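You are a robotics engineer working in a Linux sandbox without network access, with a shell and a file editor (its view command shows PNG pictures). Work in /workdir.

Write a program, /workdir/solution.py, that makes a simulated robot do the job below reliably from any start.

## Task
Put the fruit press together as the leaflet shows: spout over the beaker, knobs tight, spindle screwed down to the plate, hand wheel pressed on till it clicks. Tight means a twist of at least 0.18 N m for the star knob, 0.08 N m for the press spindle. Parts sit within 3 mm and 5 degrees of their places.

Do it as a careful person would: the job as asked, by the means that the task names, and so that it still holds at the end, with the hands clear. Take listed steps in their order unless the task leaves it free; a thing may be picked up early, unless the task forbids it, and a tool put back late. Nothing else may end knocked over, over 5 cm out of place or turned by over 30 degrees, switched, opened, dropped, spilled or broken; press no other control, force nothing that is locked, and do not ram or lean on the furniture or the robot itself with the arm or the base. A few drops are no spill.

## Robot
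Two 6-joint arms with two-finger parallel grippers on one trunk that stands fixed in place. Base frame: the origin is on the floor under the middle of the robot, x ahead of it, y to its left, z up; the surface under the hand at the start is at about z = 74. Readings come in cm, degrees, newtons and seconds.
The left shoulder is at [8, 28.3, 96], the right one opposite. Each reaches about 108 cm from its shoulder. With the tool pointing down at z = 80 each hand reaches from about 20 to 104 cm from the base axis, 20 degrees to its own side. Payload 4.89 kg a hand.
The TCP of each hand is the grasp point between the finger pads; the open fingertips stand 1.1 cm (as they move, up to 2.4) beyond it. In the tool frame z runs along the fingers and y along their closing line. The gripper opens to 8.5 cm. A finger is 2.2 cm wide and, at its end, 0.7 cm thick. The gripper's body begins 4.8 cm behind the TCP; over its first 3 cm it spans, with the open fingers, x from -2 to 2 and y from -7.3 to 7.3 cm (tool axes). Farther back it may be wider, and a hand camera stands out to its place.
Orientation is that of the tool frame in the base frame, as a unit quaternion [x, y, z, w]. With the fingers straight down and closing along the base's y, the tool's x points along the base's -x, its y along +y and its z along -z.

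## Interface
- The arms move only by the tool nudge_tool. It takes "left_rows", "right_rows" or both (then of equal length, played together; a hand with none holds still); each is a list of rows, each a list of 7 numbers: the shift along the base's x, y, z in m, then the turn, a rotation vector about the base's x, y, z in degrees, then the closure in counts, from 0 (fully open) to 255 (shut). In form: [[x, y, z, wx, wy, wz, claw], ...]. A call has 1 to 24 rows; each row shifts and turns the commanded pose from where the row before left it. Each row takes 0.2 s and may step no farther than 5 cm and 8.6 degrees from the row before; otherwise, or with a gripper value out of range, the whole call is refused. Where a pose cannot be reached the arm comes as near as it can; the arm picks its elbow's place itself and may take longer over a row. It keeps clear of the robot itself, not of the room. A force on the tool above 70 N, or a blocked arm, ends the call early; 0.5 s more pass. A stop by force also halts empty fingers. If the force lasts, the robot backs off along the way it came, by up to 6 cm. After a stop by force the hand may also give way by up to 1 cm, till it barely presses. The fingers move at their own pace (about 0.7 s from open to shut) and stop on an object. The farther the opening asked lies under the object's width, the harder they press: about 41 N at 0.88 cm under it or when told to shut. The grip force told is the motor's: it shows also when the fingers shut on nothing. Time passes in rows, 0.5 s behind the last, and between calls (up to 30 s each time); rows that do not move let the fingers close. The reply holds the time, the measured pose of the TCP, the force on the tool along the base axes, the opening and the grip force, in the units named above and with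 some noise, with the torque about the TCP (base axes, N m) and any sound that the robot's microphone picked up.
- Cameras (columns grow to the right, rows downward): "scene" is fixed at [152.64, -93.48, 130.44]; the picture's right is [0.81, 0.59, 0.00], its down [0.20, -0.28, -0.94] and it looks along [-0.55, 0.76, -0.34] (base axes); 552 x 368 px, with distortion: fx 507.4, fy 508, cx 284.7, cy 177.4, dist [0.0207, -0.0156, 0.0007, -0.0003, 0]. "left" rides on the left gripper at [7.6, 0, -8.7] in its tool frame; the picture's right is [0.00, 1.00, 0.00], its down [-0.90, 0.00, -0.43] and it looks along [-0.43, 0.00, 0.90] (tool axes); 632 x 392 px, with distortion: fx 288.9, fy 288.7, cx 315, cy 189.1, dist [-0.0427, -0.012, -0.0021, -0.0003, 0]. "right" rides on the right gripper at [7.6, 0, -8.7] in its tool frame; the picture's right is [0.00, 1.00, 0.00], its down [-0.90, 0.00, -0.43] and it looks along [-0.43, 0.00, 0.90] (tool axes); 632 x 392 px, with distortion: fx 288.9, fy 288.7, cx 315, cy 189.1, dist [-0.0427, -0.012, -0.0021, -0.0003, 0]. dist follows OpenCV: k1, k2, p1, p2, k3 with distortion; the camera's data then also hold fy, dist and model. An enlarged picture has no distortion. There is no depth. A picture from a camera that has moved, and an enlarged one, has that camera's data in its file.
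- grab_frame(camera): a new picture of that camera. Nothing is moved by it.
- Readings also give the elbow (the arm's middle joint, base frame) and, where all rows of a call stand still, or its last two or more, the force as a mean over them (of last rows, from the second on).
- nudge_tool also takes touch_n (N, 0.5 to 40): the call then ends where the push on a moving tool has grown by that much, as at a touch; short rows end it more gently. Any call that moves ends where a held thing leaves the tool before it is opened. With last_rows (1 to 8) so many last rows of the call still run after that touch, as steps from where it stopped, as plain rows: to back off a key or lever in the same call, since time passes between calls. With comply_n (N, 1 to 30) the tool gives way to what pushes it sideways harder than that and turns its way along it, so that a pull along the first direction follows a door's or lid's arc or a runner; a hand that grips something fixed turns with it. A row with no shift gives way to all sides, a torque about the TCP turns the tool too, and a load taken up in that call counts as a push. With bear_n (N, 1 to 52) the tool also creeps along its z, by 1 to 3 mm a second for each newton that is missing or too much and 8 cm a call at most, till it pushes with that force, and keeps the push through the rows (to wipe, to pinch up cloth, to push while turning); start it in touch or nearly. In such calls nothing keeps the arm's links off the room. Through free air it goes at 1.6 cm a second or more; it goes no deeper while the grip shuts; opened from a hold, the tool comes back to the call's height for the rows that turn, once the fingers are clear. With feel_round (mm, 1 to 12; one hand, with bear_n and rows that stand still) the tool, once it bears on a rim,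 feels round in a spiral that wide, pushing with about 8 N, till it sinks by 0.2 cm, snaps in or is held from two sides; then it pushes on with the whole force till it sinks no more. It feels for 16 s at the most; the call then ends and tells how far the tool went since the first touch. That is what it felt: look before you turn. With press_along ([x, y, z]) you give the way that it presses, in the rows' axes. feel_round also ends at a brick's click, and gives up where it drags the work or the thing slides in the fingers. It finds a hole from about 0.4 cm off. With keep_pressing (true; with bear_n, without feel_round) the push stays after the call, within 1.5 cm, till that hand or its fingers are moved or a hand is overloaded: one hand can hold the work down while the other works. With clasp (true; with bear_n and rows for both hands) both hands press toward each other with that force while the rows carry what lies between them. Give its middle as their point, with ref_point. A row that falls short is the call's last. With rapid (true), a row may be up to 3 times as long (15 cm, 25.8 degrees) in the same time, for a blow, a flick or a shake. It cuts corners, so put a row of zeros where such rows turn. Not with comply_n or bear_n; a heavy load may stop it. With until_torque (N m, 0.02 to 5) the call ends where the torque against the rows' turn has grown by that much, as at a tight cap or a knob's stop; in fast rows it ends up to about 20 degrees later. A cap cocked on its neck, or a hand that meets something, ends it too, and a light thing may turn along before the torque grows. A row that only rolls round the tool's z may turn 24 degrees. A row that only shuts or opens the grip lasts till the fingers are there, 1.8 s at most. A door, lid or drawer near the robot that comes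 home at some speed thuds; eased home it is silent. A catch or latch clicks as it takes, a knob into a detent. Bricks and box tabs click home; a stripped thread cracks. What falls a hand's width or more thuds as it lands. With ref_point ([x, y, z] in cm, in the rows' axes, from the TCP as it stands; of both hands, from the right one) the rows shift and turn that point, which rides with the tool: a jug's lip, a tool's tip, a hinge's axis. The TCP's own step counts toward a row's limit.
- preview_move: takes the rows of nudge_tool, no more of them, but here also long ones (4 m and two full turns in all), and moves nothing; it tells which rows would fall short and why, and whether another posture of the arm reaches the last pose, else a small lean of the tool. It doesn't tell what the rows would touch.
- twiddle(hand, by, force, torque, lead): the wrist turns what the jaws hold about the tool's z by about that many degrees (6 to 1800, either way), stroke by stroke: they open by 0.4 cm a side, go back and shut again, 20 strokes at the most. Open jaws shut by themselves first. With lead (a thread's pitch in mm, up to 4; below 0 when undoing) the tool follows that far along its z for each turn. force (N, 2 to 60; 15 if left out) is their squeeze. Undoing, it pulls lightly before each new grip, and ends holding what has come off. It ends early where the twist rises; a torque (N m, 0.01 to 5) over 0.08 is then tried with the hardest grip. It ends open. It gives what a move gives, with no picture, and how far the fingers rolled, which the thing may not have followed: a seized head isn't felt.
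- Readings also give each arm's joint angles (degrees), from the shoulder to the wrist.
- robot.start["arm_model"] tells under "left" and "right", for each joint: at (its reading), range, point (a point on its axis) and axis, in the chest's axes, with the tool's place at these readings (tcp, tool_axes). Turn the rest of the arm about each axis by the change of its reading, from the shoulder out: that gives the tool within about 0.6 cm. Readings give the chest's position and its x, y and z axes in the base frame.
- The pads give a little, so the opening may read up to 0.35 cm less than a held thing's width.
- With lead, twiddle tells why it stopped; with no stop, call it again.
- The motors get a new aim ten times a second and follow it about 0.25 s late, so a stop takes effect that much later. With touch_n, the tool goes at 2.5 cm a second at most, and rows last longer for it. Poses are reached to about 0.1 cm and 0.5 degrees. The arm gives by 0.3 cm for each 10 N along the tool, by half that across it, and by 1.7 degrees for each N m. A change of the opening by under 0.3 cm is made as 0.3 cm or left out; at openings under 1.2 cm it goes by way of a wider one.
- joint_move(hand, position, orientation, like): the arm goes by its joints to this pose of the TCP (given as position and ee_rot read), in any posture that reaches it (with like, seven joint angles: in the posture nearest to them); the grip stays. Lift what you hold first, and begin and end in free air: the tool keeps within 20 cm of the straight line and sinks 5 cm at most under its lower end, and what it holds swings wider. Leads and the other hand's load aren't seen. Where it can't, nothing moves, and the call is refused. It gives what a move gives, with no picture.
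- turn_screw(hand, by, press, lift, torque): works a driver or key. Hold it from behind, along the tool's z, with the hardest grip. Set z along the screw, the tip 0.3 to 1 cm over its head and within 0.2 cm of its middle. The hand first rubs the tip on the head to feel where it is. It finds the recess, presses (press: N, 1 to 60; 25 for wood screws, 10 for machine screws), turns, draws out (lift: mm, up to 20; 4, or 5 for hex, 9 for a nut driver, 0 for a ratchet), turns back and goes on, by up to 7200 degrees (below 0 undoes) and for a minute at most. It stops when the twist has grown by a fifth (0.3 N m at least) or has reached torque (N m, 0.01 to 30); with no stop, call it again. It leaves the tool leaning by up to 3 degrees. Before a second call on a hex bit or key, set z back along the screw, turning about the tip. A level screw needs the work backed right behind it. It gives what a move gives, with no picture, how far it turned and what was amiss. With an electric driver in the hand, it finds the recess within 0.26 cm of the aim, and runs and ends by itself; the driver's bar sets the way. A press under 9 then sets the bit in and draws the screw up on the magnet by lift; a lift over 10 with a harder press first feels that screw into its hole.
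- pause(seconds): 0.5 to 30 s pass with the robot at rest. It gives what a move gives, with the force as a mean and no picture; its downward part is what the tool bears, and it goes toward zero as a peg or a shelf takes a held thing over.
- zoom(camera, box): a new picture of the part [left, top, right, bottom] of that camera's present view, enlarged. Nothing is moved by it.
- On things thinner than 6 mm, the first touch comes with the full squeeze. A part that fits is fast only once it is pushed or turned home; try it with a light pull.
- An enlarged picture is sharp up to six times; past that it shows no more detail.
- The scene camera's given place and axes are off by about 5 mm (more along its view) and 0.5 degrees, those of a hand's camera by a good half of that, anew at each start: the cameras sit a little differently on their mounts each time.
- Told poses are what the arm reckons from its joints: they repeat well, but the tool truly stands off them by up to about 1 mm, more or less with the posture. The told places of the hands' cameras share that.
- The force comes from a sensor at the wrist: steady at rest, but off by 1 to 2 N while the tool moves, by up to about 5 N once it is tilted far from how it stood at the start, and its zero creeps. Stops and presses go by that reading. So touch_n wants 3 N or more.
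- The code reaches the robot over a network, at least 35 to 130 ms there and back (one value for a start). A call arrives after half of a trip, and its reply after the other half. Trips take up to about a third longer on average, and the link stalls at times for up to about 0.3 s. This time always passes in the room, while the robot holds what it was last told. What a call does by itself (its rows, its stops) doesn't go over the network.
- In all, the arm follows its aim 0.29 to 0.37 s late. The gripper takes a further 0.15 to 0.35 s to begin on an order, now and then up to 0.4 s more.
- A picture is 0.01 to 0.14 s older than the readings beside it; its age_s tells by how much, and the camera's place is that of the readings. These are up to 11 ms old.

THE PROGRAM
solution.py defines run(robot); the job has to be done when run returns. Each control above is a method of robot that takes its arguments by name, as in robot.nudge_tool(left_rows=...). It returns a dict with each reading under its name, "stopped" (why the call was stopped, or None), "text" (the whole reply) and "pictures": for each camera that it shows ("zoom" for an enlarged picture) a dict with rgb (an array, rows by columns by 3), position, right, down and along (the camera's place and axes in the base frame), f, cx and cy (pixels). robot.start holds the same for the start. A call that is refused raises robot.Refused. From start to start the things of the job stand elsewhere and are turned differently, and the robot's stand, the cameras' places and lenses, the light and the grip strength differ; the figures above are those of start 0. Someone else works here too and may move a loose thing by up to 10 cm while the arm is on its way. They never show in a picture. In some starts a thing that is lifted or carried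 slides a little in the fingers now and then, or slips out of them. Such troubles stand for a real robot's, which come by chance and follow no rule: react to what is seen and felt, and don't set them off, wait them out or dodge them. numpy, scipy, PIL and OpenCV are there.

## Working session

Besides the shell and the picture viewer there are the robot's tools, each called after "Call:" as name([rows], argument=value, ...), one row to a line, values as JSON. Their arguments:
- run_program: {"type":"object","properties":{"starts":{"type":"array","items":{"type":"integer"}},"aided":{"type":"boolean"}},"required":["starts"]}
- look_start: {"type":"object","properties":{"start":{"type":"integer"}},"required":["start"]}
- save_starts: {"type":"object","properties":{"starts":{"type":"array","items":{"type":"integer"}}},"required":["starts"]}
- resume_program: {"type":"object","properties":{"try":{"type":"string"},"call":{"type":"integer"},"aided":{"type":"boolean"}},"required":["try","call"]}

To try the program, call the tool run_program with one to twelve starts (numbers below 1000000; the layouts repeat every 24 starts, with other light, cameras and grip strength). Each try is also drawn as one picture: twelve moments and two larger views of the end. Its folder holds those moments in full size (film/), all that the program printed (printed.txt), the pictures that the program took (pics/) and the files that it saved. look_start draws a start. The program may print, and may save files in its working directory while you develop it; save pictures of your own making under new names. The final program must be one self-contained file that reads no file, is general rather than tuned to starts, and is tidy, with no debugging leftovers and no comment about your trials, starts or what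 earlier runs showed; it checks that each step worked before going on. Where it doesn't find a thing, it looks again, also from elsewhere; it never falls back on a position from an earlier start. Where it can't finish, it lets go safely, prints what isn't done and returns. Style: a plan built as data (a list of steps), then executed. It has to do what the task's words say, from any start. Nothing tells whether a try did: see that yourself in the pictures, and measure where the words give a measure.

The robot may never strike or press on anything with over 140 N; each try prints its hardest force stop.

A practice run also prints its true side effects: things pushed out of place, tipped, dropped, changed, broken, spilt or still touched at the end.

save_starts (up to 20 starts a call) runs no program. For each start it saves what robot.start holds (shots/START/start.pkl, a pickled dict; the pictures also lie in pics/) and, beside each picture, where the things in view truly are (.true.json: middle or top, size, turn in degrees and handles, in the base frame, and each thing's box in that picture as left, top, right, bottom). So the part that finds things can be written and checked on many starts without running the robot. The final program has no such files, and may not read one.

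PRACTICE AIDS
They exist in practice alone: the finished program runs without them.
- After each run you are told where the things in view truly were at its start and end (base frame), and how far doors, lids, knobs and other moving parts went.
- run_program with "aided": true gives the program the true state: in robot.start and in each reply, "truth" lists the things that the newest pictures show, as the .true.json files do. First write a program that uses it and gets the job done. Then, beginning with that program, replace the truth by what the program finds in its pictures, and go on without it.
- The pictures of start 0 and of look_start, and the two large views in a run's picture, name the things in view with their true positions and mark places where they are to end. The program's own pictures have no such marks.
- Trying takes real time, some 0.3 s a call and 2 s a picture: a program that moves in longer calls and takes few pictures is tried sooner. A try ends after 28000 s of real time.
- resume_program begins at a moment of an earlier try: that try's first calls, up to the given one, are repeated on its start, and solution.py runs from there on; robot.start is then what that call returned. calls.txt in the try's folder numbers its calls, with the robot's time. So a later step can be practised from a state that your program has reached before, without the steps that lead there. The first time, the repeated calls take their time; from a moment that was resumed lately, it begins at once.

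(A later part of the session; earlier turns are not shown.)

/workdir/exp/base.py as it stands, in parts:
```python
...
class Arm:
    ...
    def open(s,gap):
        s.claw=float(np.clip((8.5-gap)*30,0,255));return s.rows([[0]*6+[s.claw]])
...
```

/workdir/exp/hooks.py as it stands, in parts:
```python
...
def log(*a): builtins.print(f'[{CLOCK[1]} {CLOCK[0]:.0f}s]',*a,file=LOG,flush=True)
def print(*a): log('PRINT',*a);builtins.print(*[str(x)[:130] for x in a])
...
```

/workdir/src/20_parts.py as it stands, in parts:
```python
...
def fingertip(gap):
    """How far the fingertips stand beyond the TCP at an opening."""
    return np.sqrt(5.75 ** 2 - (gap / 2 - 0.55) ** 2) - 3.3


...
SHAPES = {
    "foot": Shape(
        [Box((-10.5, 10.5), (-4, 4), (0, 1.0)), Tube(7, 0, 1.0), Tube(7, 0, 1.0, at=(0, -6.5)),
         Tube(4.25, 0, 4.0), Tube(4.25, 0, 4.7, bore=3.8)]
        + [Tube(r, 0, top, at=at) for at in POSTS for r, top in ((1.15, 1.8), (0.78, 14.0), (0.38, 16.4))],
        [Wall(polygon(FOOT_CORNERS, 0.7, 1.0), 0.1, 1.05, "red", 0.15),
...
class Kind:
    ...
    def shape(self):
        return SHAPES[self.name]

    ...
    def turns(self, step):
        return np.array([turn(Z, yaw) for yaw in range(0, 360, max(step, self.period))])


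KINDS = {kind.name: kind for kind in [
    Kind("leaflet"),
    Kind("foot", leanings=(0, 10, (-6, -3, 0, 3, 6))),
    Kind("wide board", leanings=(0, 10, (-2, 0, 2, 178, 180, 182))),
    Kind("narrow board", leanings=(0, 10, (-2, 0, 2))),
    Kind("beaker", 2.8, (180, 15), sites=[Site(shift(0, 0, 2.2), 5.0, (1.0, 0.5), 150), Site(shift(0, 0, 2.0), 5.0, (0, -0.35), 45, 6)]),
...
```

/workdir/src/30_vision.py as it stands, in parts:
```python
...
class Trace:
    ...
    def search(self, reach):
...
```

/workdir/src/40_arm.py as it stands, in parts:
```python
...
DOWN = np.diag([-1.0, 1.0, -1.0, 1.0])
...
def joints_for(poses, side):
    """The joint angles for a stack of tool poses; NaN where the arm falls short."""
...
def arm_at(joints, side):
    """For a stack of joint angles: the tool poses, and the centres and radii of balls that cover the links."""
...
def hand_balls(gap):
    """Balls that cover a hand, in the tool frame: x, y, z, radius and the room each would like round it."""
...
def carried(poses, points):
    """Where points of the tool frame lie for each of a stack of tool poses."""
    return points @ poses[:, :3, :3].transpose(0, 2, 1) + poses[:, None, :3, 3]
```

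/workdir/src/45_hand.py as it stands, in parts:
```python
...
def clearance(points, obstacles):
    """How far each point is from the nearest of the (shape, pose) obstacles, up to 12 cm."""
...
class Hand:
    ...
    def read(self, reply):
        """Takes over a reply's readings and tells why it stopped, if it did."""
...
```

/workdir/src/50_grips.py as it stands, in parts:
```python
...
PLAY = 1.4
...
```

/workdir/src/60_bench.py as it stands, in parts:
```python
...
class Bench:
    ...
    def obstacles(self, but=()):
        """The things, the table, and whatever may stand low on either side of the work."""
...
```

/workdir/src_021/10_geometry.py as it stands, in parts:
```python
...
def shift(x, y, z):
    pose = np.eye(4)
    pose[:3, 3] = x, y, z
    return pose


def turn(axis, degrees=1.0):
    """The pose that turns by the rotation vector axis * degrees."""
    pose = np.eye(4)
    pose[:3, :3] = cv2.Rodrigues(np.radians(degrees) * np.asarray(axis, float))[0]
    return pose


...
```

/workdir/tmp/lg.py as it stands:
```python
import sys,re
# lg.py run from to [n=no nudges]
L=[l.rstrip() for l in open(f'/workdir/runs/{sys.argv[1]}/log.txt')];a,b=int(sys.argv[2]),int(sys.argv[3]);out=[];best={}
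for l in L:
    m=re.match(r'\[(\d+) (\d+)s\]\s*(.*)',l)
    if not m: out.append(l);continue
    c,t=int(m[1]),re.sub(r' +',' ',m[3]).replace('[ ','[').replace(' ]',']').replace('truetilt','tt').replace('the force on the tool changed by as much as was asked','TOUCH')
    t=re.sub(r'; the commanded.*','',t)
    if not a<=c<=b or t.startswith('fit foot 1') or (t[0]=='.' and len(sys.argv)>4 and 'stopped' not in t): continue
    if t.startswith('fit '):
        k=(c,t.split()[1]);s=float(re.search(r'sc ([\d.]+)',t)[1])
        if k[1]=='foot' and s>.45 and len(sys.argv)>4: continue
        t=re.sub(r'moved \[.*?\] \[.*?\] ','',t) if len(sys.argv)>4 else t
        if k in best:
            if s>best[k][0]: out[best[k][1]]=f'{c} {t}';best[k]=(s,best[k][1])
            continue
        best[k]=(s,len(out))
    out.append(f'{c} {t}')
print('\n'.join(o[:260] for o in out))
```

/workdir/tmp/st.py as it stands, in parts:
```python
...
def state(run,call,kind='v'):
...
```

View /workdir/runs/023_start10/film.png

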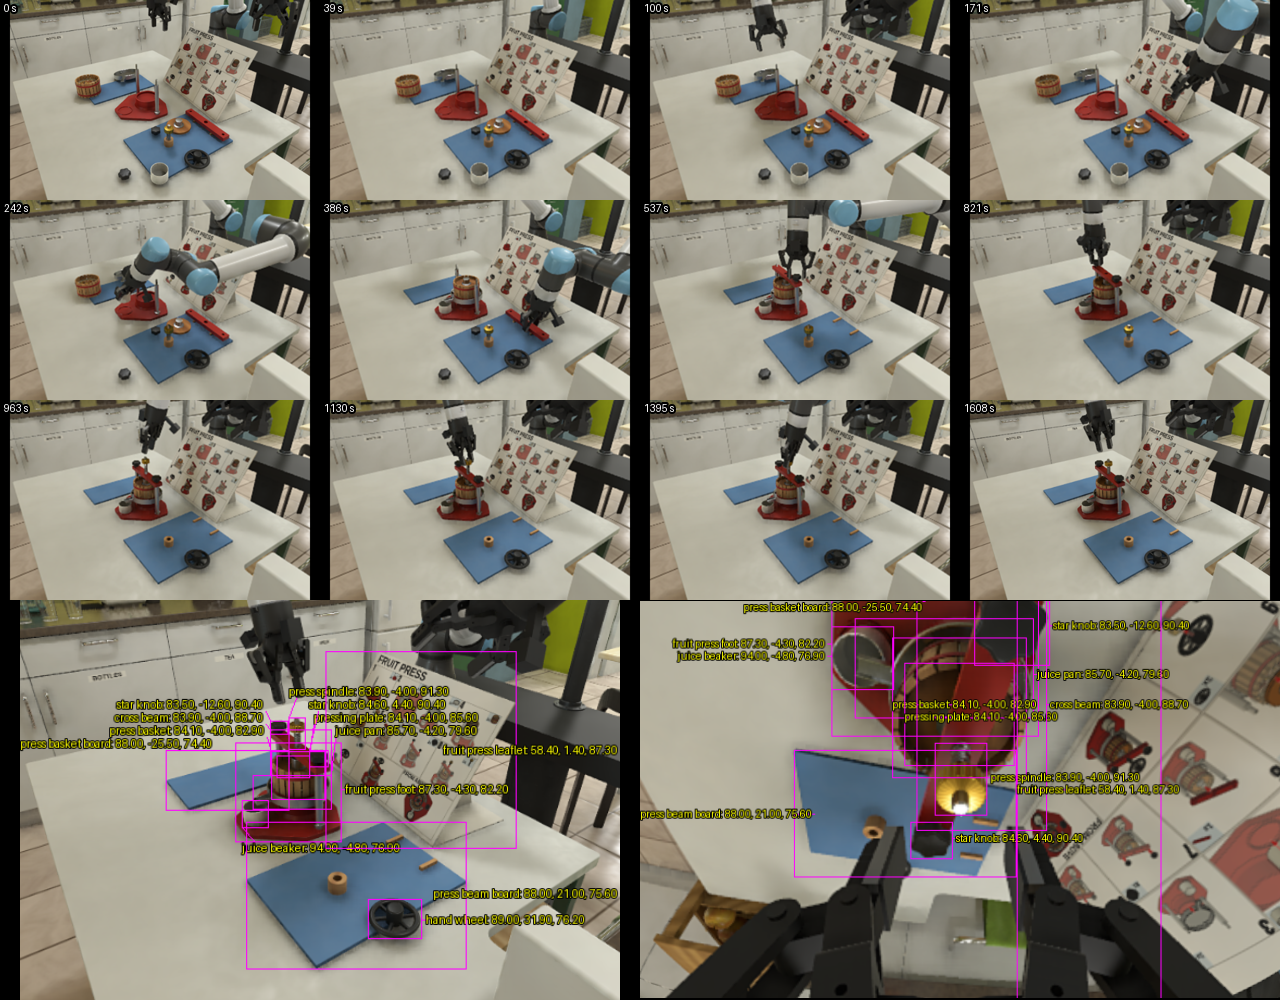

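```bash
cd /workdir/tmp && python lg.py 023_start10 545 612 | cut -c1-200; echo ...; python lg.py 023_start10 885 941 | cut -c1-200
```

```text
545 . l 1 [84.82 -4.51 96.15] g 4.35 0 F [-0.7 0.6 -0.1] M [-0.08 -0.1 -0.02] q 35.7 7.3
546 . l 4 [83.53 -4.27 100.98] g 4.35 0 F [-0.6 0.5 -0.9] M [-0.05 -0.1 -0.02] q 34.2 7.5
546 check
547 . l 1 [83.55 -4.28 100.99] g 4.35 0 F [-0.4 0.5 -0.8] M [-0.06 -0.07 -0.03] q 34.2 7.5
549 fit foot 2 sc 0.54 moved [0.02 -0.04 0.01] [-0. -0. 0.09] ERR [-0.01 0.01 0.01] tt 0 dyaw 0.2
549 fit spindle 2 sc 0.76 moved [0.05 0.03 -0.04] [0.2 -0.03 0.] ERR [0.12 -0.07 0.01] tt 0
550 ===== screw the spindle tight real 1531 cpu 104
550 come_at spindle
552 . l 16 [82.47 29.16 114.] g 8.51 0 F [-0.7 -1. 0.1] M [0.14 -0.02 0.09] q 56.3 -130.6
554 . r 24 [84.14 -3.19 100.9] g 4.48 0 F [-1.1 -0.2 -1.9] M [-0.01 -0.19 0.05] q 16.0 81.4
557 . r 24 [83.65 -6.94 106.96] g 4.48 0 F [0.1 0.7 -1.3] M [-0.05 0.03 0.01] q 14.8 -94.5
558 . r 3 [85.48 -6.11 100.8] g 4.48 0 F [-0.4 0.8 -0.9] M [-0.08 -0.05 -0.01] q 19.7 -94.1
559 fit spindle 2 sc 0.65 moved [-0.15 -0.03 0.] [0. -0. 0.04] ERR [-0.03 -0.09 0.01] tt 0
560 . r 5 {'touch_n': 4} [85.02 -4.95 96.05] g 4.48 0 F [0.4 0.3 -0.6] M [-0.02 0.06 0.02] q 30.1 -93.2
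561 . r 1 [85.02 -4.95 96.05] g 3.68 0 F [0.4 -0.2 -0.5] M [0.04 0.06 0.03] q 30.1 -93.2
562 . r 2 [84.93 -4.88 95.93] g 3.68 0 F [0.4 -0.3 -0.9] M [0.08 0.07 0.01] q 30.9 -92.6
563 . r 1 [85. -4.87 95.95] g 3.01 21 F [2.3 1.6 -0.9] M [0.24 -0.07 0.] q 30.7 -92.6
564 . r 1 [84.99 -4.87 95.95] g 3.01 21 F [2.3 1.9 0.1] M [0.2 -0.03 0.01] q 30.7 -92.6
565 . r 11 {'until_torque': 0.1} [84.62 -4.68 95.92] g 3.01 20 F [3.8 -0.1 -1.1] M [0.03 0. 0.04] q 53.5 -6.1
566 . r 11 {'until_torque': 0.1} [84.75 -4.24 95.88] g 3.01 20 F [4.1 0. -1.] M [-0.04 -0.03 0.06] q 26.8 80.8
567 . r 1 [84.75 -4.25 95.88] g 3.68 0 F [0. 0.1 -1.2] M [-0.03 -0.03 0.02] q 26.6 80.8
568 . r 22 [85.01 -4.88 95.98] g 3.68 0 F [-0.4 0.6 -1.1] M [-0.05 -0.03 -0.01] q 29.9 -93.0
569 . r 1 [85.02 -4.88 95.98] g 2.94 21 F [0.3 0.5 -1.5] M [-0.01 0.04 -0.01] q 29.7 -93.0
570 . r 1 [85.02 -4.88 95.98] g 2.94 21 F [0.1 0.8 0.9] M [-0.02 0.02 -0.02] q 29.7 -93.0
571 . r 11 {'until_torque': 0.1} [84.59 -4.7 95.94] g 2.94 21 F [0.3 2. 2.2] M [-0.2 -0.01 -0.01] q 53.5 -6.4
572 . r 11 {'until_torque': 0.1} [84.73 -4.23 95.92] g 2.94 21 F [2.3 1.7 1.2] M [-0.25 0.02 0.05] q 27.6 80.5
573 . r 1 [84.73 -4.23 95.92] g 3.71 0 F [-0.8 1.1 -1.3] M [-0.19 -0.15 0.03] q 27.5 80.5
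574 . r 22 [85.06 -4.85 95.81] g 3.71 0 F [-0.5 0.6 -1.5] M [-0.03 -0.06 -0.02] q 29.7 -93.1
575 . r 1 [85.02 -4.85 95.83] g 2.94 21 F [-0.8 -0.2 -0.7] M [0.03 -0.05 -0.01] q 29.7 -93.1
576 . r 1 [85.02 -4.85 95.83] g 2.94 21 F [-0.7 0. 1.5] M [0.05 -0.08 -0.02] q 29.7 -93.1
577 . r 11 {'until_torque': 0.1} [84.62 -4.68 95.77] g 2.94 20 F [1. 1.9 1.8] M [-0.18 0.05 -0.02] q 53.6 -6.4
578 . r 11 {'until_torque': 0.1} [84.77 -4.27 95.75] g 2.94 20 F [-3.1 -3.2 0.8] M [0.02 -0.01 0.03] q 27.0 80.2
579 . r 1 [84.77 -4.28 95.75] g 3.68 0 F [-0.2 -0.1 0.] M [0.02 -0.03 0.03] q 27.1 80.2
580 . r 22 [85.11 -4.8 95.83] g 3.68 0 F [-0.2 0. -1.7] M [0.04 0. -0.02] q 29.3 -92.9
581 . r 1 [84.99 -4.75 95.81] g 3.01 20 F [-2.8 0.7 -2.] M [0.08 0.09 -0.01] q 29.4 -93.0
582 . r 1 [84.99 -4.75 95.81] g 3.01 20 F [-3.1 0.4 0.] M [0.1 0.09 -0.02] q 29.4 -93.0
583 . r 11 {'until_torque': 0.1} [84.7 -4.64 95.77] g 3.01 20 F [4.1 0.5 2.] M [-0.29 0.01 0.01] q 53.7 -6.2
584 . r 11 {'until_torque': 0.1} [84.79 -4.36 95.7] g 3.01 20 F [0.7 -3.9 2.3] M [-0.31 0.18 0.01] q 27.7 81.1
585 . r 1 [84.8 -4.36 95.71] g 3.71 0 F [0.1 0.8 -0.3] M [-0.09 -0.01 0.] q 27.7 81.2
586 . r 22 [85.1 -4.6 95.7] g 3.71 0 F [0. 0.5 -1.6] M [-0.01 0.01 -0.02] q 29.0 -93.5
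587 . r 1 [84.96 -4.64 95.74] g 2.94 20 F [-4.9 -1.3 -0.8] M [0.01 -0.02 -0.04] q 28.7 -93.5
588 . r 1 [84.96 -4.64 95.74] g 2.94 20 F [-5.5 -1.1 0.8] M [0. -0.04 -0.04] q 28.7 -93.6
589 . r 11 {'until_torque': 0.1} [84.82 -4.57 95.69] g 2.94 21 F [7.3 -1.3 1.2] M [-0.16 -0.15 -0.02] q 53.0 -6.8
590 . r 11 {'until_torque': 0.1} [84.88 -4.46 95.63] g 2.94 20 F [-0.7 -8. -0.1] M [-0.29 0.09 0.04] q 27.4 79.8
591 . r 1 [84.88 -4.47 95.64] g 3.68 0 F [0. 0.6 -1.4] M [-0.12 -0.04 0.01] q 27.4 79.9
592 . r 22 [85.01 -4.41 95.6] g 3.68 0 F [0.1 0. -1.1] M [0.04 0.01 0.] q 28.9 -93.1
593 . r 1 [84.91 -4.45 95.62] g 2.94 16 F [-2.6 1. -0.7] M [-0.02 0. -0.02] q 28.8 -93.1
594 . r 1 [84.91 -4.45 95.62] g 2.94 16 F [-5.2 -1.2 1.4] M [-0.02 -0.02 -0.02] q 28.7 -93.1
595 . r 11 {'until_torque': 0.1} [84.97 -4.54 95.57] g 2.94 21 F [12.3 0.2 -0.5] M [-0.12 -0.17 0.] q 52.8 -6.5
596 . r 11 {'until_torque': 0.1} [84.93 -4.52 95.53] g 2.94 21 F [-2. -13.6 0.5] M [-0.28 0.06 0.01] q 27.2 80.4
597 . r 1 [84.93 -4.54 95.54] g 3.68 0 F [0.7 0.5 -1.6] M [-0.12 0.06 -0.02] q 27.4 80.5
598 . r 22 [84.95 -4.16 95.64] g 3.68 0 F [-0.4 0.4 -1.9] M [-0.01 -0.04 -0.01] q 28.5 -92.9
599 . r 1 [84.87 -4.26 95.63] g 2.94 16 F [-6. -1.6 -1.] M [0.06 -0.08 -0.01] q 28.3 -92.9
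600 . r 1 [84.87 -4.26 95.63] g 2.94 17 F [-5.8 -1.8 0.7] M [0.09 -0.04 -0.01] q 28.2 -92.9
601 . r 11 {'until_torque': 0.1} [85. -4.39 95.6] g 2.94 16 F [12.3 -5.2 0.5] M [-0.14 -0.14 0.01] q 52.3 -6.5
602 . r 11 {'until_torque': 0.1} [84.74 -4.13 95.55] g 2.94 17 F [-1.3 -9.8 -1.1] M [-0.4 0.15 0.02] q 27.0 80.2
603 . r 1 [84.74 -4.15 95.55] g 3.68 0 F [0.4 1. -1.7] M [-0.19 0.02 -0.02] q 27.3 80.3
604 . r 22 [85.16 -4.47 95.52] g 3.68 1 F [-1.4 0.1 -1.6] M [0.01 0. 0.] q 27.8 -93.2
605 . r 1 [84.86 -4.54 95.59] g 3.01 21 F [-11.1 -2.7 1.] M [-0.08 0.03 0.01] q 27.9 -93.5
606 . r 1 [84.87 -4.54 95.59] g 3.01 21 F [-10.9 -2.4 1.2] M [-0.11 0.02 0.02] q 27.9 -93.5
607 . r 11 {'until_torque': 0.1} [84.71 -4.56 95.56] g 3.01 21 F [-1.8 0.5 -0.6] M [-0.05 -0.02 -0.01] q 38.6 -75.5 stopped in row 3 (right hand): the torque grew by the amount asked
608 . r 1 [84.7 -4.56 95.56] g 3.71 0 F [-0.2 1.2 -0.8] M [-0.14 -0.02 0.] q 38.6 -75.6
609 . r 4 [85.11 -5.05 95.54] g 3.71 0 F [0.1 0.3 -1.7] M [0.02 0.06 0.01] q 31.0 -92.8
610 . r 1 [85. -5.1 95.43] g 3.01 43 F [-3.5 -0.7 0.1] M [-0.08 0.16 0.07] q 31.0 -92.9
611 . r 1 [84.94 -5.11 95.44] g 3.01 43 F [-4.2 -2.3 -0.3] M [-0.03 -0.04 0.08] q 33.0 -89.9
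612 . r 1 [84.87 -5.12 95.45] g 3.01 43 F [-4. -2.6 -0.8] M [0.02 0. 0.08] q 34.9 -86.9
  File "solution.py", line 2002, in run
    try: _run(robot)
         ~~~~^^^^^^^
  File "solution.py", line 1876, in run
    trouble = attempt(left[0], fitter, trouble, robot.Refused)
  File "solution.py", line 1990, in attempt
    return _attempt(step,fitter,*a)
  File "solution.py", line 1890, in attempt
    step.do(fitter)
    ~~~~~~~^^^^^^^^
  File "solution.py", line 1781, in do
    pose = fitter.upright(self.part)
  File "solution.py", line 1623, in upright
    pose = self.places["foot"] @ self.fitted[name]
                                 ~~~~~~~~~~~^^^^^^
KeyError: 'spindle'

...
885 . r 1 [83.94 -4.4 94.93] g 2.94 43 F [-0.3 0.6 -0.5] M [-0.08 0.01 0.01] q 44.9 -70.7
886 . r 1 [83.92 -4.39 94.92] g 2.94 43 F [-0.5 1.4 -0.6] M [-0.17 -0.07 -0.02] q 46.0 -67.6
887 . r 1 [83.9 -4.39 94.92] g 2.94 42 F [-0.2 1.2 -0.9] M [-0.16 -0.01 0.01] q 47.2 -64.2
888 . r 1 [83.89 -4.39 94.92] g 2.94 42 F [0.4 1.1 -0.9] M [-0.11 0. 0.01] q 48.2 -61.2
888 tighten at 9.28 turns sweep 165 pitch 15 False 0.02 0.01 -0.01 -0.02 -0.01 -0.01 -0.0 -0.03 -0.0 0.0
889 . r 1 [83.89 -4.39 94.92] g 3.65 0 F [0.4 0.7 -1.2] M [-0.06 0.02 0.01] q 48.2 -61.1
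890 . r 5 [84.04 -4.26 94.91] g 3.65 0 F [0. 0.3 -0.9] M [-0.01 0.01 0.] q 35.2 -92.2
891 . r 1 [84. -4.27 94.91] g 2.94 19 F [0.2 0.3 -0.6] M [-0.04 0.02 0.02] q 35.2 -92.3
892 . r 1 [84. -4.27 94.91] g 2.94 20 F [0.5 0.3 1.8] M [-0.01 0.08 0.02] q 35.2 -92.3
893 . r 11 {'until_torque': 0.1} [83.77 -4.19 94.86] g 2.94 19 F [-0.7 1.4 -0.7] M [-0.09 -0.06 -0.18] q 56.1 -18.7 stopped in row 11 (right hand): the torque grew by the amount asked
894 . r 1 [83.78 -4.2 94.86] g 3.68 0 F [-0.1 1. -1.7] M [-0.1 -0.07 -0.03] q 56.1 -18.9
895 . r 10 [84.03 -4.29 94.94] g 3.68 0 F [-0.9 0.3 -0.6] M [-0.02 -0.13 -0.03] q 35.0 -92.9
896 . r 1 [84.01 -4.29 94.95] g 2.94 43 F [-1.3 0. 0.] M [-0.02 -0.11 -0.02] q 35.0 -92.9
897 . r 1 [84. -4.3 94.94] g 2.94 43 F [-0.5 -0.3 -1.7] M [0.1 -0.09 0.12] q 36.5 -90.0
898 . r 1 [83.98 -4.29 94.94] g 2.94 42 F [1. -0.3 -1.4] M [0.09 0.08 0.35] q 38.2 -87.1
899 . r 1 [83.98 -4.3 94.94] g 2.94 43 F [0.9 0. -0.7] M [-0.02 0.03 0.3] q 39.7 -84.1
900 . r 1 [83.98 -4.33 94.93] g 2.91 43 F [-1. 1.7 -1.3] M [-0.08 -0.09 0.43] q 40.8 -81.3
901 . r 1 [83.96 -4.29 94.93] g 2.94 43 F [0.7 1.3 -1.8] M [-0.02 -0.07 0.57] q 42.0 -78.3
901 tighten at 9.56 turns sweep 165 pitch 15 True 0.15 0.39 0.34 0.46 0.6
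901 let_go
902 . r 1 [83.99 -4.33 94.93] g 4.35 0 F [-0.4 1. -1.2] M [-0.09 -0.06 -0.02] q 42.4 -77.2
903 . r 4 [83.99 -5.64 99.78] g 4.35 0 F [-0.7 0.6 -1.7] M [-0.02 -0.1 -0.03] q 38.1 -78.1
904 . r 1 [83.99 -5.62 99.76] g 4.35 0 F [-0.5 0.8 -1.8] M [-0.04 -0.07 -0.02] q 38.0 -78.1
906 fit foot 2 sc 0.27 moved [-0.59 0.45 -0.01] [-0. 0. -2.72] ERR [0.39 -0.19 -0.01] tt 0 dyaw -1.5
906 PRINT screw the spindle tight: the foot is not where it was seen
907 ===== screw the spindle tight real 2557 cpu 106
907 recover
907 take_stock
909 . r 14 [68. -35.23 124.42] g 8.48 0 F [-0.1 0.7 -0.3] M [-0.1 -0.02 0.] q 53.3 -99.4
911 . l 8 [68.02 35.25 124.38] g 8.51 0 F [0.1 -0.3 0.2] M [0.04 0.06 0.] q 53.6 -99.4
913 . l 24 [67.99 10.76 124.48] g 8.51 0 F [0.4 0.8 -0.2] M [-0.11 0.1 0.] q 25.7 108.8
914 . l 1 [67.98 10.77 124.51] g 8.51 0 F [-0.1 1. 0.3] M [-0.14 0. -0.01] q 25.7 108.7
918 . l 24 [67.99 35.21 124.45] g 8.51 0 F [-1.4 0.1 0.4] M [-0.01 -0.14 0.03] q 53.7 -99.4
919 . l 1 [68. 35.19 124.44] g 8.51 0 F [-1. 0. 0.2] M [0. -0.09 0.03] q 53.6 -99.3
923 . r 24 [68.01 -10.75 124.41] g 8.48 0 F [-0.4 0.6 -0.6] M [-0.08 -0.08 0.02] q 25.7 108.6
924 . r 1 [68. -10.76 124.42] g 8.48 0 F [-0.4 0.6 -0.7] M [-0.1 -0.08 0.03] q 25.8 108.5
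928 . r 24 [67.94 -35.26 124.44] g 8.48 0 F [-1. 0.3 -1.5] M [-0.01 -0.13 -0.02] q 53.3 -99.7
929 . r 1 [67.95 -35.28 124.46] g 8.48 0 F [-0.9 0.1 -1.4] M [0.01 -0.12 -0.02] q 53.2 -99.6
931 fit wide board 8 sc 0.85 moved [-0.01 0. -0.03] [0.35 0.34 0.02] ERR [0.3 0.05 -0.03] tt 0
931 fit narrow board 8 sc 0.74 moved [-0. 0.1 -0.04] [0.23 0.41 -0.01] ERR [0.07 -0.12 -0.04] tt 0
931 fit wheel 8 sc 0.83 moved [0.11 0.04 0.01] [0.04 0.13 1.23] ERR [0.25 0.03 -0.04] tt 0
931 fit foot 8 sc 0.58 moved [-0.1 0.12 -0.09] [0. -0.01 -1.16] ERR [0.19 -0.12 -0.09] tt 0 dyaw -0.2
931 come_at spindle
933 . l 8 [81.7 29.55 114.05] g 8.51 0 F [-0.5 -1.3 1.] M [0.23 0.05 0.08] q 58.5 -131.2
935 . r 22 [83.49 -2.64 100.88] g 4.42 0 F [-0.8 0.1 -0.2] M [-0.01 -0.14 0.06] q 15.9 83.5
938 . r 24 [83.79 -6.14 103.87] g 4.42 0 F [-0.5 0.7 -0.6] M [-0.09 -0.07 0.] q 24.5 -91.6
939 . r 2 [84.55 -5.66 100.84] g 4.42 0 F [-0.4 0.7 -1.2] M [-0.06 -0.05 0.] q 26.5 -91.3
940 fit spindle 2 sc 0.35 moved [-0.26 -0.07 -0.12] [-0. -0. 0.01] ERR [0.06 -0.18 0.99] tt 0
940 PRINT screw the spindle tight: the spindle is not where it was seen
941 ===== screw the spindle tight real 2644 cpu 126
941 recover
941 Traceback (most recent call last):
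  File "solution.py", line 2002, in run
    try: _run(robot)
         ~~~~^^^^^^^
  File "solution.py", line 1876, in run
    trouble = attempt(left[0], fitter, trouble, robot.Refused)
  File "solution.py", line 1990, in attempt
    return _attempt(step,fitter,*a)
  File "solution.py", line 1890, in attempt
    step.do(fitter)
    ~~~~~~~^^^^^^^^
  File "solution.py", line 1781, in do
    pose = fitter.upright(self.part)
  File "solution.py", line 1623, in upright
    pose = self.places["foot"] @ self.fitted[name]
                                 ~~~~~~~~~~~^^^^^^
KeyError: 'spindle'

941 END real 2644 cpu 126
```

```bash
cd /workdir/tmp && python lg.py 023_start20 115 190 n | cut -c1-170; echo; grep -n "PRINT" ../runs/023_start4/log.txt; cat far2.py st.py
```

```text
117 settle beaker sc 0.87 [107.04 28.96 74.04] y13.8 t0.3 ERR [0.04 0.06 0.04] tt 0
118 ===== fit the beaker real 354 cpu 70
118 fetch beaker
118 pick beaker cost 25.3 side 1 pitch 45 w 5.0 gc 7.8
122 fit beaker 1 sc 0.09 ERR [-1.06 7.11 0.1] tt 0
122 PRINT fit the beaker: the beaker is not where it was seen
123 ===== fit the beaker real 366 cpu 72
123 recover
123 fetch beaker
123 take_stock
141 fit wide board 8 sc 0.72 ERR [0.14 -0. -0.02] tt 0
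141 fit narrow board 8 sc 0.75 ERR [0.24 -0.26 -0.05] tt 0
141 fit pan 8 sc 0.62 ERR [0.25 -0.19 -0.04] tt 0 dyaw -0.3
141 fit basket 8 sc 0.72 ERR [0.18 -0.19 -0.09] tt 6
141 fit plate 8 sc 0.82 ERR [0.1 0.02 -0.01] tt 0
141 fit beam 8 sc 0.79 ERR [0.1 0.04 -0.03] tt 0 dyaw 0.1
141 fit wheel 8 sc 0.65 ERR [0.1 0.03 -0.04] tt 0
141 fit spindle 8 sc 0.63 ERR [0.09 -0.12 -0.04] tt 81
141 fit knob 8 sc 0.82 ERR [0.07 0.01 0.05] tt 0
141 inspect beaker
141 look_round beaker
149 settle beaker sc 0.87 [108.79 20.48 73.99] y0.3 t0.3 ERR [-0.02 -0.02 -0.01] tt 0
149 PRINT fit the beaker: the beaker cannot be gripped as it lies
150 ===== fit the beaker real 410 cpu 82
150 recover
150 fetch beaker
150 take_stock
171 fit wide board 8 sc 0.70 ERR [0.13 -0.01 -0.02] tt 0
171 fit narrow board 8 sc 0.76 ERR [0.24 -0.23 -0.06] tt 0
171 fit pan 8 sc 0.61 ERR [0.26 -0.17 -0.05] tt 0 dyaw -0.3
171 fit basket 8 sc 0.72 ERR [0.19 -0.18 -0.11] tt 6
171 fit plate 8 sc 0.78 ERR [0.11 0. -0.03] tt 0
171 fit beam 8 sc 0.76 ERR [0.11 0.02 -0.04] tt 0 dyaw 0.1
171 fit wheel 8 sc 0.64 ERR [0.11 0.02 -0.06] tt 0
171 fit spindle 8 sc 0.63 ERR [0.09 -0.14 -0.04] tt 81
171 fit knob 8 sc 0.78 ERR [0.06 -0. 0.04] tt 0
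171 inspect beaker
171 look_round beaker
179 settle beaker sc 0.88 [108.8 20.47 74.05] y4.8 t0.3 ERR [-0.01 -0.03 0.05] tt 0
179 PRINT fit the beaker: the beaker cannot be gripped as it lies
180 ===== fit the beaker real 475 cpu 92
180 recover
180 fetch beaker
180 take_stock

244:[201 332s] PRINT fit the plate: the fingers missed the plate
842:[660 1034s] PRINT The fruit press is put together.
from st import *
for run,name,i in (('021_start20','beaker',1),('021_start10','second knob',8),('021_start20','first knob',6),('021_start10','beaker',1),('021_start17','beaker',1)):
    F=state(run,135,'state');kind=KINDS[name];p=F.places[name];out=[]
    for y in (0,4,8,12):
        src=F.station(name,p@turn(Z,y),step=5);t=best_transfer(kind,src,src);tg=F.station(name,PLAN[i].seat(F),PLAN[i].rise,True);u=best_transfer(kind,src,tg)
        out.append('%.0f/%.0f'%(t.cost/2,u.cost)+(' p%.0f c%.1f'%(180-tilt_of(t.grip.pose),t.grip.cost) if t.grip else ''))
    print(run,name,out)
    F.pick=lambda n,t,r:print('   pick %.1f'%t.cost,t.side,round(180-tilt_of(t.grip.pose)))
    def pd(st,F=F,name=name): F.places[name]=st[0].poses[0];print('   put',desc(F.places[name]))
    F.put_down=pd;t0=time.time()
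    try: F.fetch(name,tg)
    except Trouble as e: print(e)
    print('   t',time.time()-t0)
from dev import *
class FakeRobot:
    pass
def state(run,call,kind='v'):
    f=max(f for f in glob.glob(f'/workdir/runs/{run}/{kind}*.pkl') if int(f[-8:-4])<=int(call))
    S=pickle.load(open(f,'rb'));F=Fitter.__new__(Fitter);F.hands={}
    for s,h in S['hands'].items():
        H=Hand.__new__(Hand);vars(H).update(h);F.hands[s]=H
    F.places,F.fitted,F.held,F.calibrated,F.fast=S['places'],S['fitted'],S['held'],S['calibrated'],S.get('fast',set())
    F.grip=S['grip'] and Grip(**S['grip']);F.hand=F.hands.get(S['side']);F.shunned=[];F.truth=S.get('truth')
    if 'pic' in S:
        H=[h for h in F.hands.values() if h.name==S['cam']][0];F.cam=H
        F.view=View(dict(S['pic'],rgb=cv2.imdecode(S['pic']['rgb'],1)),H.mount,[(gripper(H.gap),H.pose)])
    return F
```

```bash
cd /workdir/tmp && python lg.py 023_start4 193 235 | cut -c1-170 | grep -v "fit .* 8 "; ls ../runs/023_start4/o019* ../runs/023_start4/o02[0-3]*
```

```text
194 . r 16 [72.3 -32.7 114.1] g 8.51 0 F [0.6 -2.3 -1.7] M [0.34 0.1 0.05] q 58.4 -88.9
196 . l 20 [68.42 20.52 83.62] g 4.0 0 F [-0.9 1.6 0.4] M [-0.22 -0.12 0.03] q 93.9 -1.2
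197 fit plate 1 sc 0.78 moved [-0.04 -0.02 0.01] [-0.04 0.17 -0.01] ERR [-0.08 -0.03 0.02] tt 0
198 . l 6 {'touch_n': 4} [68.41 20.36 78.58] g 4.0 0 F [-1.4 1.4 0.3] M [-0.18 -0.2 0.02] q 95.4 -1.1
199 . l 1 [68.41 20.36 78.58] g 0.0 35 F [-1.4 1.6 0.2] M [-0.22 -0.18 0.02] q 95.4 -1.1
199 let_go
200 . l 1 [68.41 20.36 78.58] g 4.0 0 F [-1.2 1.4 0.4] M [-0.19 -0.16 0.03] q 95.4 -1.1
201 . l 4 [68.42 20.35 83.59] g 4.0 0 F [-0.2 0.8 0.1] M [-0.11 -0.01 0.01] q 93.9 -1.1
201 PRINT fit the plate: the fingers missed the plate
202 ===== fit the plate real 544 cpu 82
202 recover
202 fetch plate
202 take_stock
204 . l 15 [67.99 35.32 124.44] g 8.51 0 F [-0.4 1.5 -0.2] M [-0.21 -0.04 0.01] q 53.1 -99.5
206 . l 24 [67.94 10.73 124.5] g 8.51 0 F [-0.6 1.1 -0.1] M [-0.16 -0.09 0.] q 25.1 108.8
207 . l 1 [67.94 10.73 124.49] g 8.51 0 F [-0.3 1.1 -0.2] M [-0.15 -0.04 0.02] q 25.1 108.7
211 . l 24 [68.08 35.3 124.41] g 8.51 0 F [-0.2 2. 0.1] M [-0.25 -0.03 0.02] q 53.2 -99.2
212 . l 1 [68.09 35.29 124.41] g 8.51 0 F [0. 2. -0.1] M [-0.26 0. 0.01] q 53.2 -99.0
216 . r 24 [67.97 -10.69 124.41] g 8.51 0 F [0.1 -0.6 0.5] M [0.09 0.03 0.01] q 25.4 108.7
220 . r 24 [67.99 -35.26 124.38] g 8.51 0 F [0.1 -1.2 0.] M [0.16 0.07 0.01] q 53.7 -100.0
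221 . r 1 [67.99 -35.23 124.38] g 8.51 0 F [0.3 -1.3 -0.1] M [0.18 0.09 0.02] q 53.7 -99.8
223 inspect plate
223 look_round plate
225 . r 7 [72.29 -32.7 114.09] g 8.51 0 F [0.6 -2.8 -1.5] M [0.38 0.07 0.05] q 58.2 -88.6
227 . l 12 [76.29 22.21 93.51] g 8.51 0 F [-0.4 1.6 0.3] M [-0.18 -0.07 0.1] q 56.6 -76.0
230 . l 9 [69.06 9.27 90.47] g 8.51 0 F [-1.6 1.3 0.6] M [-0.22 -0.18 -0.15] q 69.8 -40.8
231 settle plate sc 0.83 [71.53 20.4 74.81] y-53.4 t0.3 ERR [0.02 -0. 0.01] tt 0
231 pick plate cost 0.2 side 1 pitch 0 w 2.58 gc 0.0
233 . l 24 [71.47 20.39 83.56] g 4.0 0 F [-1.4 0.9 0.1] M [-0.11 -0.2 0.02] q 88.2 53.6
234 . l 1 [71.46 20.39 83.56] g 4.0 0 F [-1.3 1.1 0.4] M [-0.14 -0.18 0.02] q 88.2 53.6
235 fit plate 1 sc 0.81 moved [0.01 0.03 0.02] [0.06 0.09 0.05] ERR [0.03 0.03 0.02] tt 0
../runs/023_start4/o0191_basket.jpg
../runs/023_start4/o0197_plate.jpg
../runs/023_start4/o0231_settle_plate.jpg
../runs/023_start4/o0235_plate.jpg
```

```bash
cd /workdir/tmp && cat > far3.py <<'E'
from st import *
F=state('023_start20',149,'v');name='beaker';kind=KINDS[name]
p=shift(108.8,20.48,74);F.places[name]=p
obs=F.obstacles([name]);leaf=[(SHAPES['leaflet'],F.places['leaflet'])]
def best(site,w,depth):
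    out=[]
    for pitch in range(-90,91,5):
        g=site@turn(Y,pitch)@DOWN@shift(0,0,depth-fingertip(w))
        tools=p@kind.turns(3)@g
        j=joints_for(tools,1);ok=np.isfinite(j[:,0])&np.isfinite(joints_for(shift(0,0,3)@tools,1)[:,0])
        if not ok.any(): continue
        poses,links,radii=arm_at(j[ok],1)
        free=(clearance(links.reshape(-1,3),obs).reshape(links.shape[:2])-radii).min(1)
        b=hand_balls(w+PLAY);pts=carried(poses,b[:,:3])
        fh=(clearance(pts.reshape(-1,3),obs).reshape(pts.shape[:2])-b[:,3]).min(1)
        free=np.where(fh>0,free,-99);i=free.argmax()
        out.append((round(float(free[i]),1),pitch,int(np.flatnonzero(ok)[i]*3),np.round(j[ok][i]).tolist()))
    return sorted(out,reverse=True)[:4]
print('outside',*best(shift(0,0,2.0),5,-.35),sep='\n')
print('outside hi',*best(shift(0,0,2.8),5,-.35),sep='\n')
print('rim',*best(shift(0,2.42,2.9),.2,.4),sep='\n')
E
python far3.py
```

```text
outside
(-1.5, 60, 132, [-6.0, 91.0, 19.0, 155.0, 46.0, 146.0])
(-1.7, 55, 129, [-6.0, 91.0, 15.0, 143.0, 47.0, 139.0])
(-2.6, 50, 132, [-5.0, 88.0, 18.0, 141.0, 53.0, 140.0])
(-2.8, 65, 135, [-6.0, 93.0, 19.0, 165.0, 45.0, 152.0])
outside hi
(-1.1, 60, 129, [-6.0, 92.0, 15.0, 150.0, 43.0, 142.0])
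(-1.6, 65, 132, [-7.0, 94.0, 16.0, 161.0, 42.0, 149.0])
(-1.7, 55, 129, [-6.0, 90.0, 16.0, 143.0, 47.0, 139.0])
(-2.6, 50, 132, [-5.0, 87.0, 18.0, 141.0, 53.0, 140.0])
rim
(-0.7, 65, 123, [-7.0, 93.0, 16.0, 152.0, 36.0, 139.0])
(-1.0, 60, 120, [-7.0, 91.0, 15.0, 141.0, 37.0, 131.0])
(-1.5, 55, 120, [-6.0, 89.0, 16.0, 135.0, 42.0, 128.0])
(-2.4, 50, 123, [-5.0, 86.0, 19.0, 134.0, 48.0, 130.0])
```

```bash
cd /workdir/tmp && cat ed.py; python - <<'E'
import re,glob
# force after lifts in pick, all recent runs
for f in sorted(glob.glob('/workdir/runs/02[123]*/log.txt')):
    L=open(f).read().split('\n');out=[]
    for i,l in enumerate(L):
        m=re.search(r'\] pick (.*?) +cost',l)
        if m:
            n=[x for x in L[i+1:i+16] if '  . ' in x]
            k=next((j for j,x in enumerate(n) if "'touch_n': 4" in x),None)
            if k is not None and k+2<len(n):
                F=[[float(a) for a in re.search(r'F \[(.*?)\]',x)[1].split()] for x in n[k:k+3]]
                out.append('%s %.0f/%.0f'%(m[1].split()[-1][:4],F[1][2]-F[0][2],F[2][2]-F[0][2]))
    if out: print(f.split('/')[3],*out,sep=' | ')
E
```

```text
def sub(f,a,b):
    import glob
    f=glob.glob('/workdir/src/'+f+'*')[0] if '/' not in f else f
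    s=open(f).read();assert s.count(a)==1,(f,a,s.count(a));open(f,'w').write(s.replace(a,b))
def cut(f,a,b,new):
    import glob
    f=glob.glob('/workdir/src/'+f+'*')[0] if '/' not in f else f
    s=open(f).read();i=s.index(a);j=s.index(b,i) if b else len(s);open(f,'w').write(s[:i]+new+s[j:])
021_start0 | beak 0/-1 | pan -0/-4 | pan -0/0 | pan 0/-2 | bask 0/-5 | plat 0/-2 | beam 3/-2 | knob 1/-1
021_start10 | beak -1/-1
021_start14 | beak 0/-1 | pan -0/-4 | bask 0/-4 | plat 0/-2 | beam 0/-3 | knob -0/-1 | knob 0/-0 | spin 1/-2 | spin -0/-1
021_start17 | beak -1/-1 | pan 1/-2 | pan 0/-2 | pan -0/-3 | bask 1/-3 | plat 0/-2 | beam 1/-2 | knob 0/-1 | knob 0/-1 | knob 0/-1 | knob -0/-0 | knob 0/-1 | knob 0/-1
021_start2 | beak 0/-0 | pan 0/-3 | bask 1/-4 | plat 0/-2 | beam 0/-3 | knob 0/-1 | knob 0/-1
021_start20 | beak 3/-1 | pan 0/-3 | pan -0/-3
021_start22 | beak 0/-0 | pan 0/-3 | bask 0/-5 | plat 0/-1 | beam 0/-2 | knob 0/-1 | knob 2/-0 | spin -0/-2 | whee 1/-1
021_start4 | beak 0/-0 | pan -0/-3 | bask -0/-4 | plat 0/-2 | beam 0/-2
022_start9 | beak 0/-0 | pan 1/-3 | bask 0/-4 | plat 0/-2 | beam 1/-3 | knob -0/-0 | knob -0/-1 | spin 0/-2 | whee 0/-2
023_start0 | beak -0/-0 | pan 0/-2 | bask -0/-4 | plat 0/-2 | beam 0/-2 | knob -0/-1 | knob 0/-1 | spin 0/-2 | whee 1/-1
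023_start10 | beak 0/-1 | pan -0/-3 | bask 0/-4 | plat 2/-1 | beam -0/-2 | knob 0/-1 | knob 0/0 | spin 2/-1
023_start11 | beak 0/-1 | pan 0/-3 | bask 0/-4 | plat 0/-2 | beam -0/-3 | knob -0/-1 | knob 0/-0 | spin 0/-3 | whee 2/-1
023_start17 | beak 0/0 | pan 0/-3 | bask 0/-4 | plat 1/-1 | beam 0/-2 | knob 0/-1 | knob 0/-0 | spin -0/-2 | whee 4/-2
023_start2 | beak 0/-0 | pan -0/-2 | bask 1/-3 | plat 0/-2 | beam 0/-3 | knob -0/-0 | knob 0/-1 | spin 0/-2 | whee 0/-1
023_start21 | beak 0/-0 | pan 0/-2 | bask 0/-5 | plat 0/-2 | beam -0/-4 | knob 0/-2 | knob -1/-0 | spin -0/-2 | whee 2/-2
023_start4 | beak -0/-0 | pan 0/-3 | bask -0/-4 | plat -0/0 | plat 0/-0 | beam 0/-3 | knob 2/-0 | knob -0/-1 | knob -0/-1 | spin -1/-2 | whee 0/-1
```

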